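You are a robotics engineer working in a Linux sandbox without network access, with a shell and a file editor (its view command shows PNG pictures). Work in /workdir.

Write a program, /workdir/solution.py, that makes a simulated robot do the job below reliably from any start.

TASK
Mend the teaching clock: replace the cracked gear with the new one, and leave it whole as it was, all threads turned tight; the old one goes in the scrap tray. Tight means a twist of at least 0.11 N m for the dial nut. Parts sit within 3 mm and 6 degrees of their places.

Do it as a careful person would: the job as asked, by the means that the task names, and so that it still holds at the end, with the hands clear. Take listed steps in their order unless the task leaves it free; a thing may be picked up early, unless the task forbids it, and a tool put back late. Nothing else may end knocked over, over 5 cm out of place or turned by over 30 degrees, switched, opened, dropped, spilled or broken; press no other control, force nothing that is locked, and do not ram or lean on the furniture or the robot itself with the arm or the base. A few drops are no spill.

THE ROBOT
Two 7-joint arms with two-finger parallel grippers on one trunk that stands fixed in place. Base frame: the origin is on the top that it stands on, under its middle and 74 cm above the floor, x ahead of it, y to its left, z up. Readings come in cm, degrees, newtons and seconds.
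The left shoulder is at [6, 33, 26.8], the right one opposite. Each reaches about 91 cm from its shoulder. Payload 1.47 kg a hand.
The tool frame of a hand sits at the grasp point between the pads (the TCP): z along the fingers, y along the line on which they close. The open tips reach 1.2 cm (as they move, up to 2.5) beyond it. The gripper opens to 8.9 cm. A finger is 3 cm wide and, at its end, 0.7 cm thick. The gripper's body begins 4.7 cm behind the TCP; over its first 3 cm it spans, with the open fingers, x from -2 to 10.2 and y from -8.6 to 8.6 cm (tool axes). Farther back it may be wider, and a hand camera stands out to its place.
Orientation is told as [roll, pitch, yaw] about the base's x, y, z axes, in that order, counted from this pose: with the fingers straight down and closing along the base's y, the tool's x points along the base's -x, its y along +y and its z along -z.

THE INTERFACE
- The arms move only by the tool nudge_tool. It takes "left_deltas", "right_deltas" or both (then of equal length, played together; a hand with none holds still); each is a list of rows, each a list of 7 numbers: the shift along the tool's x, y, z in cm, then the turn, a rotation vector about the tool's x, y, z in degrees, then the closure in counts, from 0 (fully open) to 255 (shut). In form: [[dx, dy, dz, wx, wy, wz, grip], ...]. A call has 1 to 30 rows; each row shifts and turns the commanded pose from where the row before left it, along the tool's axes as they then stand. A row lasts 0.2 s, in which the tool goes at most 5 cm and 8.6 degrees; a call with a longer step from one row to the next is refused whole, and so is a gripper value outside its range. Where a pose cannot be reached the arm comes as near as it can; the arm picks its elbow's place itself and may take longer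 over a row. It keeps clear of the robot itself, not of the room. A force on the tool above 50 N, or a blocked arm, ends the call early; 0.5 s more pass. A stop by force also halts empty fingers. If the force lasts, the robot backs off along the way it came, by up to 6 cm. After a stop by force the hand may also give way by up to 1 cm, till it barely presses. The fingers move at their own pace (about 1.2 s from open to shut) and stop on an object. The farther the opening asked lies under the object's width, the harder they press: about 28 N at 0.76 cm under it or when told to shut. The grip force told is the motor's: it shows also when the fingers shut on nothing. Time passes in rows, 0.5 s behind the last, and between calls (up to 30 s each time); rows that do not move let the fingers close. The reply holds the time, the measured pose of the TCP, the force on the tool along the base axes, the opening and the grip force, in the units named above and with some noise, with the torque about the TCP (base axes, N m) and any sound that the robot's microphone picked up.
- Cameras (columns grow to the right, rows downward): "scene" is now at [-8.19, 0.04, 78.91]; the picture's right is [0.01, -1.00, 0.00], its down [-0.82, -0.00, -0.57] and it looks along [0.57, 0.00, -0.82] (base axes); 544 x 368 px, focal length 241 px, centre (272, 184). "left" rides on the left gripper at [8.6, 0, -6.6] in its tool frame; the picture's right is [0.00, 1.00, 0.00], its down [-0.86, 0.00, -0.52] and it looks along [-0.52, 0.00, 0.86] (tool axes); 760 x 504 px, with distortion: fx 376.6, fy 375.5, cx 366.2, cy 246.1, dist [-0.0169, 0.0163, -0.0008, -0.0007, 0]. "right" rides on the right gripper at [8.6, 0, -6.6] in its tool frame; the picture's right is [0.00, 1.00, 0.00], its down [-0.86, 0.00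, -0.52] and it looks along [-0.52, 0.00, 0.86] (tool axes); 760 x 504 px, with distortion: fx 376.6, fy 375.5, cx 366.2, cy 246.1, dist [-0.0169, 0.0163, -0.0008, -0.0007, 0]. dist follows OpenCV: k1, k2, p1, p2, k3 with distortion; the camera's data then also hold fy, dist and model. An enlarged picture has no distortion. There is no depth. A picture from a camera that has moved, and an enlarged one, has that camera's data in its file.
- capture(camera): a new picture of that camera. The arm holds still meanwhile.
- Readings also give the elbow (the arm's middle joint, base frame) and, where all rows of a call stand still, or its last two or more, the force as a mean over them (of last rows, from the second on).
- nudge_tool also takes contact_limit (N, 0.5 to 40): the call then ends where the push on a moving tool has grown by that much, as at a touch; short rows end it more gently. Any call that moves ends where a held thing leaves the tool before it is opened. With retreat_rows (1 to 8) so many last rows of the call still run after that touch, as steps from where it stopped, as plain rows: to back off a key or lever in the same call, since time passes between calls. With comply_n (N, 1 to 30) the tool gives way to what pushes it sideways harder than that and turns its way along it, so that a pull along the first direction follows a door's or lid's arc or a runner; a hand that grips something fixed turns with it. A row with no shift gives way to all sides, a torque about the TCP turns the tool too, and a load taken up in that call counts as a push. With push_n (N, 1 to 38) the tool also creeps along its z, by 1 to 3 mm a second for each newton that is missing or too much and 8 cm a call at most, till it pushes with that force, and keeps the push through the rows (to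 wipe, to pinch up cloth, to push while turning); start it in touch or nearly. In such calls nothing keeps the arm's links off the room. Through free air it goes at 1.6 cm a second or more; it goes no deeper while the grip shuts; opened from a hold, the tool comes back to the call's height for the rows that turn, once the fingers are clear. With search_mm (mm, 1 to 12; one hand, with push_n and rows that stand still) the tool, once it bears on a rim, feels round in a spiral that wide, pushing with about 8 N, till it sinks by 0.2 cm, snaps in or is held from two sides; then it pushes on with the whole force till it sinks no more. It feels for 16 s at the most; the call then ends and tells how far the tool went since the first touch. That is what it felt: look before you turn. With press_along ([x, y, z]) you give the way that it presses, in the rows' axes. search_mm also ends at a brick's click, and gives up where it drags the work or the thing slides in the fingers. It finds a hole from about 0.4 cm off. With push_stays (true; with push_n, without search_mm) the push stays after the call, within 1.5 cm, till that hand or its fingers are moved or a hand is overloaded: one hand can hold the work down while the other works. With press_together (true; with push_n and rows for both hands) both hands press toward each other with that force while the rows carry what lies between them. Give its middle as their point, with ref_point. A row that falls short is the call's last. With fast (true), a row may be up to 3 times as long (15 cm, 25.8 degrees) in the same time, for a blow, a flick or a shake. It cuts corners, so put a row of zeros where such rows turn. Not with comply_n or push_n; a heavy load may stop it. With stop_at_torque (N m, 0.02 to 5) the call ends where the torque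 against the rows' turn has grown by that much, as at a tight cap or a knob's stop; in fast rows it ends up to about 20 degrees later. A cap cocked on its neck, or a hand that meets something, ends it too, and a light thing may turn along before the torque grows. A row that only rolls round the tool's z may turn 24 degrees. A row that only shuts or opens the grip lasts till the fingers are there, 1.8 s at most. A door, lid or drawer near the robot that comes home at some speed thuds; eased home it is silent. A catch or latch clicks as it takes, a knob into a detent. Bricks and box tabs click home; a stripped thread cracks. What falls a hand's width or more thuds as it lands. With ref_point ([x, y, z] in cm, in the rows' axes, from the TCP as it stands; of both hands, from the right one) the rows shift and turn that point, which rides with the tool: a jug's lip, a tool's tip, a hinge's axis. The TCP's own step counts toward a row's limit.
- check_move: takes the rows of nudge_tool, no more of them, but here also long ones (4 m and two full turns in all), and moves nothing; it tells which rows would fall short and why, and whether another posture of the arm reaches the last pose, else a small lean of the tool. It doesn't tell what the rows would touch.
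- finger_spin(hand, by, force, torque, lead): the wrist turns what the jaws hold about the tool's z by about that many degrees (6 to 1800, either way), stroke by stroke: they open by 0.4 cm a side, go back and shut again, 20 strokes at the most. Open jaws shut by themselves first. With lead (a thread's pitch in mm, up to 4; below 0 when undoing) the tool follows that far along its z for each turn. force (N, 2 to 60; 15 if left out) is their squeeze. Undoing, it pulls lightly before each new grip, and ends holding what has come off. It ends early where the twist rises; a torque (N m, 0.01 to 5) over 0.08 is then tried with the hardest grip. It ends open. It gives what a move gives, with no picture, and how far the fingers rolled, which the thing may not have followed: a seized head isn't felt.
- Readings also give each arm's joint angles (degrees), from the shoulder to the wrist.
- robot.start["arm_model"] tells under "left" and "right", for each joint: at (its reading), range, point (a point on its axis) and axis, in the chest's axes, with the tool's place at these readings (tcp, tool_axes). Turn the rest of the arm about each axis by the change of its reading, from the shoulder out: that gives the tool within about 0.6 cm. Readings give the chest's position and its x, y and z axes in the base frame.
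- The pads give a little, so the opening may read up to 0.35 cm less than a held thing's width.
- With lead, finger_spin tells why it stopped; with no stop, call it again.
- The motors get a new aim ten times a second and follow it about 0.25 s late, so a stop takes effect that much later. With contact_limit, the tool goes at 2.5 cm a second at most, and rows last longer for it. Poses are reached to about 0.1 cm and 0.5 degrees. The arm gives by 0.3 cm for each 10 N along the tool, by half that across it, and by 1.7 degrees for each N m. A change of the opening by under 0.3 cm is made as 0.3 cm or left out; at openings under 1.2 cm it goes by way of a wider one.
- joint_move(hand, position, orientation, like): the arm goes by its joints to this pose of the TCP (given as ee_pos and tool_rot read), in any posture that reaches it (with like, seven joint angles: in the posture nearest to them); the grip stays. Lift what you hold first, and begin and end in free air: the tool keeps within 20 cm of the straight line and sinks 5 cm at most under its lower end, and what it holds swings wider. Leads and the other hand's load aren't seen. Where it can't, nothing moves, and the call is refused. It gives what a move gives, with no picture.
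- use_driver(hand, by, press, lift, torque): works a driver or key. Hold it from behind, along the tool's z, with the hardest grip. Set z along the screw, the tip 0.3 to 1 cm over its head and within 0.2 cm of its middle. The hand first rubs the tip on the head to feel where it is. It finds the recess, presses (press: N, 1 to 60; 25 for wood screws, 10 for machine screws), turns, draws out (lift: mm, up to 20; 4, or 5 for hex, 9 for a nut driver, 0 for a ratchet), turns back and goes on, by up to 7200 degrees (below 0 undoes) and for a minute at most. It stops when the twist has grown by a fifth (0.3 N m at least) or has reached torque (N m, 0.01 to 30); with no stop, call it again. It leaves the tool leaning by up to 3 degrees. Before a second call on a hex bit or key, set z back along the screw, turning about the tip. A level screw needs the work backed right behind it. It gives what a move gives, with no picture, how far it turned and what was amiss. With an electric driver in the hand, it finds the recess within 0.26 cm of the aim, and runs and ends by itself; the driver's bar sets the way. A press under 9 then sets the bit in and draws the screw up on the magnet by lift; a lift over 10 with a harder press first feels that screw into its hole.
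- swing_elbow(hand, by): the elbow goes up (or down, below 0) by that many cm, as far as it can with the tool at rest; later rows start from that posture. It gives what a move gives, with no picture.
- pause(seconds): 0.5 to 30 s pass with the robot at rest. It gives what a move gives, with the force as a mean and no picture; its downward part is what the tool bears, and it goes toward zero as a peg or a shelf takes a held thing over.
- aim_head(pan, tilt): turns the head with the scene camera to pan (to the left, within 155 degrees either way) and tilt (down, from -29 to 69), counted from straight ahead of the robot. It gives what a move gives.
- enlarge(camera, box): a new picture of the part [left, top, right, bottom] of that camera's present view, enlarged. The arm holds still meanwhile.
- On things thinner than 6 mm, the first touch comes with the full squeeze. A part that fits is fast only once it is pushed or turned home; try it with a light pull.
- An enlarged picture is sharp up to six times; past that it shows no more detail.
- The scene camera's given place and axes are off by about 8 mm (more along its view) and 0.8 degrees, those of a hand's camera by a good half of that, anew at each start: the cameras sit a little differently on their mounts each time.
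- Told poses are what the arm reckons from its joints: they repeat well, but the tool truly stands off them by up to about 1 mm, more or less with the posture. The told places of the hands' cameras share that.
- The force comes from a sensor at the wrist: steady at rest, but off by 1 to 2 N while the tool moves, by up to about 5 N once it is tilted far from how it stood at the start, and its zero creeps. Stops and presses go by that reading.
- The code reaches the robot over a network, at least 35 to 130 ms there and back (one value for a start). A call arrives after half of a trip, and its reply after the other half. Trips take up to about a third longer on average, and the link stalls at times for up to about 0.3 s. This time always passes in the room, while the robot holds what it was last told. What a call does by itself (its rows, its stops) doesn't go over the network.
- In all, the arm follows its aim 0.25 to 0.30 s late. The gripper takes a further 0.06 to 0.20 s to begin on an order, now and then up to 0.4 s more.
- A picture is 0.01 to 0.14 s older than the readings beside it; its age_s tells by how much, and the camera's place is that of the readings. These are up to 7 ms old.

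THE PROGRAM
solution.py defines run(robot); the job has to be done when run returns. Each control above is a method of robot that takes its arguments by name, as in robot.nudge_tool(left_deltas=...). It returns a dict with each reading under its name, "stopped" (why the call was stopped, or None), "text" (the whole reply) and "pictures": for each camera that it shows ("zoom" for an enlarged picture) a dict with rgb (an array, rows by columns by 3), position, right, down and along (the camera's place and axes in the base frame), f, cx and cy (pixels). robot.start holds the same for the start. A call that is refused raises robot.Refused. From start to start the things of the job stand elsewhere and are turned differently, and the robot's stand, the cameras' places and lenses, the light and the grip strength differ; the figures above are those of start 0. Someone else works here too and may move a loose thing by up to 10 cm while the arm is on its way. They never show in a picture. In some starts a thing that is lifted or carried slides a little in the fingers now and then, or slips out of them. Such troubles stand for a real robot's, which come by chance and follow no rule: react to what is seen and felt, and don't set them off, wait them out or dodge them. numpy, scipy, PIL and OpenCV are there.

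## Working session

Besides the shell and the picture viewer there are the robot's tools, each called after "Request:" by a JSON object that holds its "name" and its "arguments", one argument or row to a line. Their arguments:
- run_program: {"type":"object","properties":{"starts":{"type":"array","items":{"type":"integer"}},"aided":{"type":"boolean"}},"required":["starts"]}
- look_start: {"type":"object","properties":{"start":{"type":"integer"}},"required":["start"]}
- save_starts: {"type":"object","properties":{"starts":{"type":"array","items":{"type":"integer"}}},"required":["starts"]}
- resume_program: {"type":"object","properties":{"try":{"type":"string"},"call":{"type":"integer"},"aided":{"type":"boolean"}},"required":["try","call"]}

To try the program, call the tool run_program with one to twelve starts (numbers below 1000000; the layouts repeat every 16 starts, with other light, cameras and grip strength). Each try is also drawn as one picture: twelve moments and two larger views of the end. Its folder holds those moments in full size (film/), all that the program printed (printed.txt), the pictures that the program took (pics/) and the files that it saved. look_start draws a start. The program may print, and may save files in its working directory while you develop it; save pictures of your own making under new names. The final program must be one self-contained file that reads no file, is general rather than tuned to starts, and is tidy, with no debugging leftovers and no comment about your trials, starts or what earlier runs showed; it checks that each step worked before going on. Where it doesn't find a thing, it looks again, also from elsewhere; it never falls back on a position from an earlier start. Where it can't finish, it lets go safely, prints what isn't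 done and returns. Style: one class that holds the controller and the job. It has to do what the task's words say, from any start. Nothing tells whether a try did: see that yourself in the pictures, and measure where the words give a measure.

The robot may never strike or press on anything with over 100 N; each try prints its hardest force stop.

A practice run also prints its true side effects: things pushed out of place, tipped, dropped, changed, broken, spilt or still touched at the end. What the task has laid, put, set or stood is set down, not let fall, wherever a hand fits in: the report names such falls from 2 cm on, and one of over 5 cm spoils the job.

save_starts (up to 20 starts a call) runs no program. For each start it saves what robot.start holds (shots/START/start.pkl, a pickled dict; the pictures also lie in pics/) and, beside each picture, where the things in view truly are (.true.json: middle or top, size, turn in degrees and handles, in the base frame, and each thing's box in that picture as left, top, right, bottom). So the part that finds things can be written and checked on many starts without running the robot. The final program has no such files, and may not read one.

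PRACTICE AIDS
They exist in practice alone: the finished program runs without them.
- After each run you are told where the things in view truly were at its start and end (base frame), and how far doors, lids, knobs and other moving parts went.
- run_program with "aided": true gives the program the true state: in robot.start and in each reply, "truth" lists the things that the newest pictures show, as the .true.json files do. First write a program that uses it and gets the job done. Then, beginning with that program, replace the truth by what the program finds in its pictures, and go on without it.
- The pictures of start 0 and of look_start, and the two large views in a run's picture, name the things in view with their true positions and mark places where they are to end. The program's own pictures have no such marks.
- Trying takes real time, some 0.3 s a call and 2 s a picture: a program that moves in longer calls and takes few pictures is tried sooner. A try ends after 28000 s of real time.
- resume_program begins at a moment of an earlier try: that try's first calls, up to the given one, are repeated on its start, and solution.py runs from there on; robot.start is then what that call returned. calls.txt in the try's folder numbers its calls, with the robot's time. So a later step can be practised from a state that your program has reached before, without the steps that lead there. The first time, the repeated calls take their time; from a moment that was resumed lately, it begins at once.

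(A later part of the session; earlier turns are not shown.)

View /workdir/runs/014_start31/film.png

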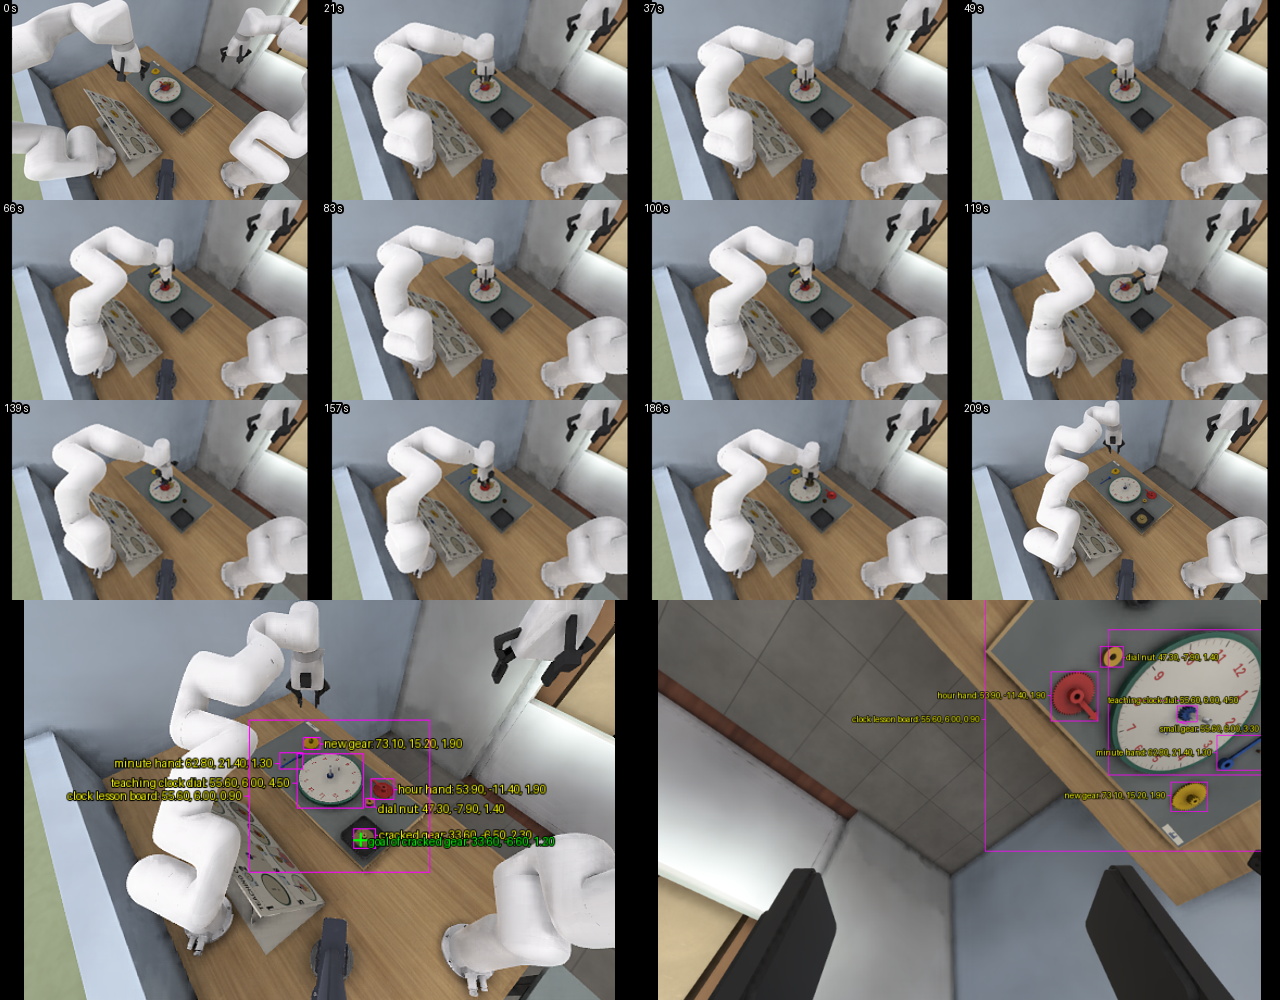

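```bash
cd /workdir; wc -l src/*; cat build.sh; cat src/a_head.py src/a_head2.py
```

```text
   62 src/a_head.py
   19 src/a_head2.py
  348 src/b_vision.py
  114 src/c_find.py
  828 src/d_motion.py
   62 src/z_dev.py
 1433 total
#!/bin/bash
cd /workdir/src
cat a_head.py a_head2.py b_vision.py c_find.py d_motion.py > /workdir/dev/final.py
if [ "$1" = final ]; then cp /workdir/dev/final.py /workdir/solution.py; else cat /workdir/dev/final.py z_dev.py $1 > /workdir/solution.py; fi
python -m py_compile /workdir/solution.py && wc -l /workdir/dev/final.py
"""Mends the teaching clock: swaps the cracked gear for the new one and rebuilds the dial.

Lengths are in cm, angles in degrees. A pose is a pair (position, rotation matrix) in the base
frame. The clock's frame has x toward the 3 and y toward the 12. A part's frame lies in the middle
of its underside, with z along its bore and x along its pointer.
"""
from contextlib import contextmanager
from functools import cache
from types import SimpleNamespace

import cv2
import numpy as np
from scipy.optimize import least_squares
from scipy.spatial.transform import Rotation

NUT, MINUTE, HOUR, OLD_GEAR, NEW_GEAR = "dial nut", "minute hand", "hour hand", "cracked gear", "new gear"

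# hue, saturation, shade: its colour.  discs: (radius, bottom, top).
# pointer: (half width, neck, barb, tip, bottom, top).
# grips: (width, height of the finger tips on it) from its top and from its underside.
# handle: (x, z) of the other hand's finger tips when that takes it by its flat end.
# seat, turn: its place on the clock.  pin: height of the top of the pin that it slides over.
GEAR = dict(discs=[(3.24, 0.05, 0.45), (0.95, 0, 2.1)], pointer=None, grips=[(1.6, 0.8), (6.4, 1.05)],
            handle=(1.8, 0.25), seat=(0, -4.2, 2.8), turn=0, pin=4.4)
PARTS = {
    NUT: SimpleNamespace(hue=(25, 56), saturation=0.45, shade=(0.55, 1), discs=[(1.37, 0, 1.17)], pointer=None,
                         grips=[(2.7, 0.2)], seat=(0, 0, 7.2), turn=0, pin=8.3),
    MINUTE: SimpleNamespace(hue=(205, 250), saturation=0.33, shade=(0.4, 1), discs=[(1.08, 0, 1.07)],
                            pointer=(0.3, 7.58, 0.61, 9.18, 0.12, 0.44), grips=[(2.2, 0.15), (2.2, 0.87)],
                            handle=(6.2, 0.28), seat=(0, 0, 5.98), turn=90, pin=8.3),
    HOUR: SimpleNamespace(hue=(338, 374), saturation=0.33, shade=(0.4, 1), discs=[(3.44, 0.03, 0.47), (1.1, 0, 2.1)],
                          pointer=(0.45, 4.6, 0.82, 6.21, 1.27, 1.57), grips=[(2.2, 0.75), (6.8, 1.05)],
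                          handle=(3.9, 1.42), seat=(0, 0, 3.82), turn=0, pin=8.3),
    OLD_GEAR: SimpleNamespace(hue=(40, 64), saturation=0.27, shade=(0.3, 0.58), **GEAR),
    NEW_GEAR: SimpleNamespace(hue=(38, 62), saturation=0.42, shade=(0.58, 1), **GEAR),
}

BOARD_Z, FACE_Z, TRAY_Z = 0.8, 2.8, 1.2      # heights of the board, the dial's face, the tray's floor
BOARD_HALF = np.array([30.5, 15.0])
FACE_RADIUS, DIAL_RADIUS, TRAY_HALF = 10.79, 11.6, 5.5
PITCH = 0.125                                # of the nut's thread
TIGHT, TIGHTEN_TO = 0.11, 0.19               # N m

LYING = [0.6, 0.6, 0.04, 2, 2, 6]            # how far a part that lies at rest may be off its known pose
SEATED = [0.04, 0.04, 0.4, 1.5, 1.5, 8]      # and one that sits on its pin

TIP = 2.55                                   # the nearly shut finger tips reach this far beyond the TCP
TRAVEL_Z = 13.2                              # TCP height at which a held part clears the arbor
WRIST_RANGE = 145                            # roll either way from "camera away from the shoulder"
UP = np.array([0.0, 0.0, 1.0])
FINGERS_DOWN = np.diag([-1.0, 1.0, -1.0])    # the tool's axes at roll, pitch and yaw zero


class Trouble(Exception):
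    """A step did not work and the job cannot go on."""


class Slipped(Trouble):
    """The part is no longer held well; it has to be found and taken anew."""


class ClockMender:
    def __init__(self, robot):
        self.robot = robot
        self.state = robot.start
        self.hand = "right"
        self.grip = {"left": 0, "right": 0}
        self.mount = np.zeros(6)             # error of the hand camera's place and axes
        self.white = np.ones(3)              # colour of the dial's face
        self.dial = None                     # x, y and turn of the dial
        self.tray = None
        self.bare = None                     # points of the board, and their distance from anything on it
        self.poses = {}                      # where each part was seen last
        self.stack = [OLD_GEAR, HOUR, MINUTE, NUT]     # what sits on the clock, from below
        self.misfits = set()                 # parts on the clock that do not sit right
        self.strays = set()                  # parts that got away and lie nobody knows how
        self.held = None
        self.hold = None                     # pose of the held part in the tool's frame
        self.scrapped = False
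        self.twist = 0.0
```

```bash
cd /workdir; cat src/d_motion.py | sed -n 1,480p
```

```text
    # ------------------------------------------------------------------ the arm

    def call(self, control, **arguments):
        reply = getattr(self.robot, control)(**arguments)
        if f"{self.hand}_ee_pos" in reply:
            self.state = reply
        return reply

    def reading(self, name):
        return self.state[f"{self.hand}_{name}"]

    def tool(self):
        axes = Rotation.from_euler("xyz", self.reading("tool_rot"), degrees=True).as_matrix()
        return np.array(self.reading("ee_pos"), float), axes @ FINGERS_DOWN

    def other_hand(self):
        return "left" if self.hand == "right" else "right"

    @contextmanager
    def helper(self):
        """Lets the other hand work for a while."""
        held, self.held, self.hand = self.held, None, self.other_hand()
        try:
            yield
        finally:
            self.held, self.hand = held, self.other_hand()

    def shoulder(self, hand=None):
        return self.robot.start["chest position"] + np.array(self.robot.start["arm_model"][hand or self.hand]["point"][0])

    def facing(self, heading):
        """Tool axes with the fingers straight down and the camera on the side of that heading."""
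        return self.turn(UP * heading) @ np.diag([1.0, -1.0, -1.0])

    def rolled(self, position, roll):
        """The upright tool pose at a position with the wrist rolled so far from the middle of its range."""
        return position, self.facing(self.bearing(position - self.shoulder()) + roll)

    def roll_of(self, pose):
        return self.wrap(self.bearing(pose[1][:, 1]) + 90 - self.bearing(pose[0] - self.shoulder()))

    def reaches(self, pose):
        wrist = np.linalg.norm((pose[0] - 26 * pose[1][:, 2] - self.shoulder())[:2])
        return 23.5 < wrist < 70.3 and abs(self.roll_of(pose)) < WRIST_RANGE + 15

    def play(self, rows, **options):
        """Plays rows of shifts and turns; tells whether a stop that was asked for ended them."""
        rows = [[*map(float, row), self.grip[self.hand]] for row in rows]
        for first in range(0, len(rows), 30):
            stopped = self.call("nudge_tool", **{f"{self.hand}_deltas": rows[first:first + 30]}, **options)["stopped"]
            if "held thing" in (stopped or "") or self.held and self.reading("opening") < 0.5:
                raise Slipped("a part slipped out of the fingers")
            if stopped and not options:
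                raise Trouble(f"the arm was stopped: {stopped}")
            if stopped:
                return True
        return False

    def move(self, pose, step=3.0, **options):
        """Goes straight to a pose, rolling the way that the wrist allows."""
        start = self.tool()
        swing = self.wrap(self.bearing(pose[1][:, 1]) - self.bearing(start[1][:, 1]))
        if abs(swing) > 20:
            swing += 360 * np.round((self.roll_of(pose) - self.roll_of(start) - swing) / 360)
        lean = Rotation.from_matrix(start[1].T @ self.turn(-UP * swing) @ pose[1]).as_rotvec(degrees=True)
        shift = pose[0] - start[0]
        count = int(np.ceil(max(np.linalg.norm(shift) / step, (abs(swing) + np.linalg.norm(lean)) / 8.4, 1)))
        way = [self.turn(UP * swing * share) @ start[1] @ self.turn(lean * share) for share in np.linspace(0, 1, count + 1)]
        return self.play([[*(shift / count) @ a, *Rotation.from_matrix(a.T @ b).as_rotvec(degrees=True)]
                          for a, b in zip(way, way[1:])], **options)

    def swing_to(self, pose, like=None):
        """Goes to a pose through free air by the joints; unless told otherwise with the elbow up."""
        spin = self.robot.start["arm_model"][self.hand]["axis"][0][2]
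        like = like or [float(spin * self.bearing(pose[0] - self.shoulder())), 10, 0, 90, 0, 80, 0]
        angles = Rotation.from_matrix(pose[1] @ FINGERS_DOWN).as_euler("xyz", degrees=True)
        self.call("joint_move", hand=self.hand, position=pose[0].tolist(), orientation=angles.tolist(), like=like)

    def shift(self, offset, step=3.0, **options):
        position, axes = self.tool()
        return self.move((position + offset, axes), step, **options)

    def settle(self, pose, within):
        """Goes to a pose until the point just beyond the finger tips lies that near its aim."""
        for _ in range(5):
            position, axes = self.tool()
            miss = (position - pose[0] + 3 * (axes - pose[1])[:, 2]) @ pose[1]
            if np.linalg.norm(miss * [1, 1, 0.2]) < within and np.allclose(axes, pose[1], atol=0.016):
                return
            self.move(pose)

    def rise(self, height=TRAVEL_Z):
        gap = height - self.tool()[0][2]
        if gap > 0.3:
            self.shift(UP * gap)

    def travel(self, pose):
        """Goes to a pose by way of a height that clears the clock."""
        self.rise()
        position, axes = pose
        self.move((np.r_[position[:2], max(position[2], TRAVEL_Z)], axes))
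        if position[2] < TRAVEL_Z - 0.1:
            self.move(pose)

    def stroke(self, angle, step=23.0, rise=0.0, **options):
        """Rolls the tool about its own axis; above zero is anticlockwise seen from above."""
        count = max(1, int(np.ceil(abs(angle) / step)))
        return self.play([[0, 0, -rise / count, 0, 0, -angle / count]] * count, **options)

    def aim_jaws(self, opening):
        """Sets the opening that the next rows ask for."""
        self.grip[self.hand] = int(np.interp(opening, [0, 1.2, 2.28, 3.29, 5.4, 8.88], [255, 220, 190, 160, 100, 0]))

    def jaws(self, opening):
        self.aim_jaws(opening)
        self.play([np.zeros(6)])
        return self.reading("opening")

    def look(self):
        return self.view_of(self.call("capture", camera=self.hand)["pictures"][self.hand], True)

    def look_closely(self, view, camera, point, radius):
        """An enlarged picture of what lies within the radius around a point of that view."""
        size = np.array(view.rgb.shape[1::-1])
        half = np.clip(view.focal[0] * radius / ((point - view.origin) @ view.axes[:, 2]) / size[1], 0.09, 0.5) * size
        middle = np.clip(self.project(view, point), half, size - half)
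        box = [int(value) for value in np.r_[middle - half, middle + half]]
        return self.view_of(self.call("enlarge", camera=camera, box=box)["pictures"]["zoom"], view.on_hand)

    # ------------------------------------------------------------------ getting to know the place

    def find_clock(self):
        picture = self.state["pictures"]["scene"]
        for pan, tilt in ((0, 55), (-35, 50), (35, 50), (0, 35), (None, None)):
            view = self.view_of(picture, False)
            rough = self.spot_dial(view)
            if rough is not None:
                close = self.look_closely(view, "scene", np.r_[rough[:2], FACE_Z], 15)
                found = self.measure_dial(close, rough, known_turn=False)
                if found:
                    self.dial = found[0]
                    return
            if pan is None:
                raise Trouble("the clock's dial is nowhere to be seen")
            for self.hand in ("left", "right"):
                self.stand_aside(33)
            self.call("aim_head", pan=pan, tilt=tilt)
            picture = self.call("capture", camera="scene")["pictures"]["scene"]

    def stand_aside(self, distance):
        """Lifts the hand high and takes it that far to its own side."""
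        axes = self.tool()[1]
        radius = np.linalg.norm((self.tool()[0] - self.shoulder())[:2])
        inward = (self.shoulder() - self.tool()[0]) * [1, 1, 0] * max(0, 1 - 50 / radius)
        self.move((np.r_[(self.tool()[0] + inward)[:2], 42], axes), 4.5)
        self.move((np.array([50, np.sign(self.shoulder()[1]) * distance, 46]), axes), 4.5)

    def choose_arm(self):
        """Takes the arm that stays off the side of the 12, where the leaflet stands, if it reaches the whole board."""
        ends = self.on_clock([20, -24], [-7, 8], 0)
        reach = {hand: np.linalg.norm((ends - self.shoulder(hand))[:, :2], axis=1).max() for hand in ("left", "right")}
        working = min(reach, key=lambda hand: self.in_clock(self.shoulder(hand))[1])
        if reach[working] > 70:
            working = min(reach, key=reach.get)
        self.hand = working
        with self.helper():
            self.stand_aside(min(33, np.sign(self.shoulder()[1]) * self.dial[1] + 43))

    def survey(self):
        """Looks at the clock from several sides; calibrates the hand camera and finds the tray and the gear."""
        self.rise(36)
        self.swing_to(self.rolled(self.on_clock(0, 0, 35), 0))
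        self.aim_jaws(4)
        views = [self.look()]
        for stations in (((10, -2, 23, 110), (-10, -2, 23, -10), (0, 0, 16, -WRIST_RANGE)),
                         ((8, -6, 26, -70), (-8, -6, 26, 50), (0, -3, 20, WRIST_RANGE))):
            for *place, roll in stations:
                self.move(self.rolled(self.on_clock(*place), roll), 4)
                views.append(self.look())
            if self.calibrate(views):
                self.tray = self.find_tray(views)
                if self.tray is not None:
                    break
        if self.tray is None:
            raise Trouble("the dial or the scrap tray could not be made out")
        self.map_board(views)
        self.poses = {name: self.seat(name) for name in self.stack}
        gears = [blob for view in views for blob in self.blobs(view, NEW_GEAR)
                 if np.linalg.norm(self.in_clock(blob.spot)[:2]) > DIAL_RADIUS]
        if gears:
            spot = min(gears, key=lambda blob: blob.misfit).spot
            self.poses[NEW_GEAR] = np.r_[spot[:2], BOARD_Z], self.seat(NEW_GEAR)[1]
        else:
            self.poses[NEW_GEAR] = self.search(NEW_GEAR)

    def follow_dial(self, view):
        found = self.measure_dial(view, self.dial)
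        if found and len(found[2][0]) > 24:
            self.dial = found[0]

    def lookout(self, spot, height, roll):
        """A tool pose within reach from which the camera sees the spot."""
        position = np.r_[spot[:2], height]
        for _ in range(2):
            position = np.r_[spot[:2], height] + self.rolled(position, roll)[1][:, 0] * (height - 14) * 0.4
            x, y, _ = self.in_clock(position)
            out = self.on_clock(np.clip(x, -36, 24), min(y, 6), height) - self.shoulder() * [1, 1, 0]
            radius = np.hypot(*out[:2])
            position = np.r_[self.shoulder()[:2] + out[:2] * np.clip(radius, 26, 73 - 0.3 * height) / radius, height]
        return self.rolled(position, roll)

    def search(self, name):
        """Finds a part that is not where it was, and how it lies."""
        self.aim_jaws(8.8)
        last = self.poses.get(name, self.seat(name))[0]
        others = [pose[0] for other, pose in self.poses.items()
                  if other != name and other not in self.strays and PARTS[other].discs == PARTS[name].discs]
        tried = []
        for spot, height, roll in [(last, 22, 0), (last, 22, 120), (last, 22, -120)] + [
                (self.on_clock(x, -4, 0), 30, roll) for x, roll in ((-20, -90), (-20, 90), (16, 90), (16, -90))]:
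            self.travel(self.lookout(spot, height, roll))
            for blob in self.blobs(self.look(), name)[:3]:
                if any(np.linalg.norm((blob.spot - place)[:2]) < 2 for place in others + tried):
                    continue
                sightings = []
                for side in sorted((-110, 0, 110), key=lambda angle: abs(angle - roll - 1)):
                    self.travel(self.lookout(blob.spot, 15, side))
                    view = self.look()
                    near = [other for other in self.blobs(view, name) if np.linalg.norm(other.spot - blob.spot) < 4]
                    if near:
                        middle = (near[0].spot + self.on_plane(view, near[0].far, near[0].spot[2])) / 2
                        sightings.append((view, self.look_closely(view, self.hand, middle, 7), near[0]))
                pose, match = self.any_pose(name, sightings) if len(sightings) > 1 else (None, 0)
                if match > 0.7:
                    self.strays.discard(name)
                    return pose
                tried.append(blob.spot)
        raise Trouble(f"the {name} is nowhere to be seen")

    # ------------------------------------------------------------------ taking and putting

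    def obstacles(self, but=None):
        """What stands on the board, as upright cylinders (x, y, radius, top)."""
        things = [(*self.dial[:2], DIAL_RADIUS, FACE_Z), (*self.dial[:2], 0.4, PARTS[NUT].pin)]
        for along in np.linspace(-1, 1, 9):
            for x, y in ((along, -1), (along, 1), (-1, along), (1, along)):
                things.append((*self.on_clock(*self.in_clock(self.tray) + 5.2 * np.array([x, y, 0]))[:2], 0.6, 3.0))
        for name, (position, axes) in self.poses.items():
            part = PARTS[name]
            if name != but and name not in self.strays:
                things += [(*position[:2], radius, position[2] + top) for radius, _, top in part.discs]
                for x in np.arange(2, part.pointer[3], 1.0) if part.pointer else ():
                    things.append((*(position + axes[:, 0] * x)[:2], 0.6, position[2] + part.pointer[5]))
        return np.array(things)

    def crowding(self, pose, opening, obstacles):
        """How deep the open gripper would get into the things around it and toward the leaflet."""
        inner, tip = opening / 2, self.finger_tip(opening - 1.4)
        points = [(x, side * y, z) for side in (-1, 1) for x in np.linspace(-1.5, 1.5, 5)
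                  for y, z in ((inner, tip), (inner + 0.8, tip), (inner + 1.45, tip - 1.75), (inner + 2.3, tip - 4.1))]
        points += [(x, y, -4.7) for x in (-2, 4, 10.2) for y in (-7, -3, 0, 3, 7)]
        points = pose[0] + np.array(points) @ pose[1].T
        sideways = obstacles[:, 2] + 0.3 - np.linalg.norm(points[:, None, :2] - obstacles[:, :2], axis=2)
        depth = np.minimum(sideways, obstacles[:, 3] + 0.05 - points[:, 2:]).max(1)
        local = self.in_clock(points)
        ground = BOARD_Z * (abs(local[:, :2]) < BOARD_HALF + 1).all(1) + 0.05
        return max(depth.max(), (ground - points[:, 2]).max(), 0.2 * (local[:, 1].max() - 18), 0)

    def holding_pose(self, goal, hold):
        """The tool pose that puts a part so held at the goal."""
        axes = goal[1] @ hold[1].T
        return goal[0] - axes @ hold[0], axes

    def grasp(self, name, heading, lean=0, overturned=False):
        """The hold on a part with the camera toward a heading of the part's frame and the tool leaning so far."""
        width, height = PARTS[name].grips[overturned]
        side = self.turn([180 * overturned, 0, 0])
        axes = side @ self.facing(heading) @ self.turn([0, lean, 0])
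        tips = UP * height + side[:, 2] * 1.5 * abs(np.sin(np.radians(lean)))
        return (axes[:, 2] * self.finger_tip(width) - tips) @ axes, axes.T

    @staticmethod
    def is_overturned(hold):
        return bool(hold[1][2, 2] > 0)

    def grip_width(self, name, hold):
        return PARTS[name].grips[self.is_overturned(hold)][0]

    def plan_grasp(self, name, pose, goal):
        """The hold that is clear and within reach here and, if it can be, at the goal."""
        part, obstacles, choices = PARTS[name], self.obstacles(name), []
        overturned = bool(pose[1][2, 2] < 0)
        for heading in (0, 180, -15, 15, 165, 195) if part.pointer else range(0, 360, 15):
            for lean in (0, -6, 6, -12, 12, -20, 20):
                hold = self.grasp(name, heading, lean, overturned)
                opening, here = self.grip_width(name, hold) + 1.4, self.holding_pose(pose, hold)
                cost = (abs(lean) + 60 * self.crowding(here, opening, obstacles)
                        + abs(self.roll_of(here) - self.roll_of(self.tool())) / 100)
                if part.pointer:
                    cost += 8 * (heading % 180 > 0) + (40 * (heading < 90) if overturned else 4 * (heading > 90))
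                if not overturned:
                    there = self.holding_pose(goal, hold)
                    cost += 20 * self.crowding(there, opening, obstacles) + 50 * (not self.reaches(there))
                if self.reaches(here):
                    choices.append((cost, hold))
        if not choices:
            raise Trouble(f"the {name} lies out of reach")
        return min(choices, key=lambda choice: choice[0])[1]

    def approach(self, name, goal):
        """Hovers over the part and looks at it; gives the hold planned for it."""
        for _ in range(7):
            if name in self.strays:
                self.poses[name] = self.search(name)
            pose = self.poses[name]
            if 55 < self.tilt(pose[1][:, 2]) < 125:
                self.tip_over(name)
                continue
            hold = self.plan_grasp(name, pose, goal)
            position, axes = self.holding_pose(pose, hold)
            self.aim_jaws(self.grip_width(name, hold) + 1.4)
            self.travel((position - axes[:, 2] * 2.8, axes))
            view = self.look()
            if name in self.stack:
                self.follow_dial(view)
                found, match = self.inspect(name, view)
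            else:
                found, match = self.look_for(name, view, pose, LYING, covered=True)
            if match > (0.45 if name in self.stack else 0.7):
                self.poses[name] = found
                if np.linalg.norm(found[0] - pose[0]) < 1 and found[1][:, 0] @ pose[1][:, 0] > 0.9:
                    return hold
            else:
                self.strays.add(name)
        raise Trouble(f"the {name} could not be approached")

    def tip_over(self, name):
        """Pushes a part that stands on its rim over onto its underside."""
        (position, axes), (radius, _, height) = self.poses[name], PARTS[name].discs[0]
        obstacles, choices = self.obstacles(name), []
        for sign in (1, -1) if name == NUT else (1,):
            way = self.unit(-sign * axes[:, 2] * [1, 1, 0])
            start = position + axes[:, 2] * height / 2 - way * (height / 2 + 1.7) + UP * (0.6 * radius + TIP)
            for heading in (90, -90):
                pose = start, self.facing(self.bearing(way) + heading)
                choices.append((self.crowding(pose, 0, obstacles) + abs(self.roll_of(pose)) / 500, pose, way))
        _, pose, way = min(choices, key=lambda choice: choice[0])
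        self.aim_jaws(0)
        self.travel((pose[0] + UP * 3, pose[1]))
        self.move(pose, 0.4, contact_limit=4)
        self.shift(way * (1.4 + 0.7 * radius), 0.2, contact_limit=4)
        self.shift(-way * 0.5)
        self.rise()
        self.strays.add(name)

    def close_on(self, name, hold):
        """Goes down around the part and shuts the jaws; tells whether they hold it."""
        pose, width = self.holding_pose(self.poses[name], hold), self.grip_width(name, hold)
        self.settle((pose[0] - pose[1][:, 2] * 2.4, pose[1]), 0.12)
        self.move(pose, 0.4, contact_limit=5)
        if np.linalg.norm(self.tool()[0] - pose[0]) < 0.4 and abs(self.jaws(0) - width) < 0.35:
            position, axes = self.tool()
            self.held, self.hold = name, ((self.poses[name][0] - position) @ axes * [1, 0, 1], hold[1])
            return True
        self.let_go(width + 1.4)
        return False

    def let_go(self, opening=None, back=2.8):
        opening = opening or self.reading("opening") + 1.3
        self.held = None
        self.jaws(opening)
        self.shift(-back * self.tool()[1][:, 2], 1.5)

    def lift(self):
        """Draws the held part straight up, off its pin if it sits on one."""
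        name = self.held
        clear = self.tool()[0][2] + (PARTS[name].pin - PARTS[name].seat[2] + 0.4 if name in self.stack else 1.2)
        for _ in range(5):
            if not self.shift(UP * max(clear - self.tool()[0][2], 0.1), 0.4, contact_limit=7):
                break
        else:
            self.let_go()
            raise Slipped(f"the {name} does not come free")
        if name in self.stack:
            self.stack.remove(name)
            self.misfits.discard(name)
        self.rise()

    def take(self, name, goal):
        """Picks a part up so that it is held upright."""
        for _ in range(4):
            if self.close_on(name, self.approach(name, goal)):
                self.lift()
                if self.is_overturned(self.hold):
                    self.turn_over()
                if not self.is_overturned(self.hold):
                    return
                self.park()
        raise Trouble(f"the {name} could not be gripped")

    def offer(self):
        """Leans the hand so that the held part's flat end points up toward the other arm."""
        if not PARTS[self.held].pointer:
            self.hold = self.hold[0], self.hold[1] @ self.turn(UP * self.bearing(-self.hold[1][0]))
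        x, y, _ = self.in_clock(np.array([48.0, 0, 0]))
        spot = self.on_clock(x, min(y, 0), 16.5)
        heading = self.bearing((self.shoulder(self.other_hand()) - spot) * [1, 2.5, 0])
        position, axes = self.holding_pose((spot, self.facing(heading) @ self.turn([0, 55, 0])), self.hold)
        self.travel((position + UP * 2, self.facing(self.bearing(axes[:, 1]) + 90)))
        self.move((position, axes))
        self.check_hold()

    def pinch(self, pose):
        """Brings the fingers around a flat end that is held out; tells whether they shut on it."""
        position, axes = pose
        self.swing_to((position - axes[:, 2] * 6 + UP * 15, axes))
        self.aim_jaws(2.6)
        self.move((position - axes[:, 2] * 5, axes))
        self.settle((position - axes[:, 2] * 4, axes), 0.12)
        return not self.move(pose, 0.4, contact_limit=5) and self.jaws(0) < 0.8

    def take_back(self, name):
        hold = self.grasp(name, 180 * (self.hold[1][0, 0] < 0))
        self.aim_jaws(self.grip_width(name, hold) + 1.4)
        for _ in range(3):
            position, axes = self.holding_pose(self.poses[name], hold)
            self.move((position - axes[:, 2] * 3, axes))
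            self.poses[name], match = self.look_for(name, self.look(), self.poses[name], [0.2, 0.2, 0.2, 2, 2, 2])
            if match > 0.45 and self.close_on(name, hold):
                return
        self.shift(-self.tool()[1][:, 2] * 8)
        with self.helper():
            self.shift(UP * (4 - self.tool()[0][2]), 0.4, contact_limit=3)
        raise Slipped(f"the {name} could not be taken back")

    def turn_over(self):
        """Rights the held part: the other hand takes it by its flat end, rolls it over and hands it back."""
        name, (x, z) = self.held, PARTS[self.held].handle
        axes = np.array([[0, 0, -1], [1, 0, 0], [0, -1, 0]])
        hold = -np.array([x + TIP, 0, z]) @ axes, axes.T
        self.offer()
        pose = self.holding_pose(self.held_pose(), hold)
        with self.helper():
            home = self.tool(), self.reading("joint angles")
        try:
            with self.helper():
                taken = self.pinch(pose)
            if taken:
                self.strays.add(name)
                self.let_go(back=6)
                with self.helper():
                    self.stroke(-180, 15)
                    position, axes = self.tool()
                self.poses[name] = position + axes @ hold[0], axes @ hold[1]
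                self.take_back(name)
                self.strays.discard(name)
        finally:
            with self.helper():
                self.let_go(2.6, back=6)
                self.rise(40)
                self.swing_to(*home)
        position, axes = self.tool()
        self.move((position + UP * 2, self.facing(self.bearing(axes[:, 1]) + 90)))

    def held_pose(self):
        position, axes = self.tool()
        return position + axes @ self.hold[0], axes @ self.hold[1]

    def check_hold(self):
        """Measures how the part sits in the fingers now; gives the view."""
        name, view = self.held, self.look()
        pose, (position, axes) = self.held_pose(), self.tool()
        close = self.look_closely(view, self.hand, pose[0], max(PARTS[name].discs[0][0], 2.2))
        shapes = [self.silhouette(picture, name, pose[0]) for picture in (view, close)]
        best = pose, 0.0
        for slide, turn in ((0, 0), (0, 8), (0, -8), (0.7, 0), (0.4, 16), (0.4, -16)):
            start = pose[0] + axes[:, 2] * slide, self.turn(pose[1][:, 2] * turn * bool(PARTS[name].pointer)) @ pose[1]
            best = max(best, self.fit(name, shapes, start, [0.2, 0.08, 0.3, 1.5, 5, 8], axes), key=lambda found: found[1])
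            if best[1] > 0.9:
                break
```

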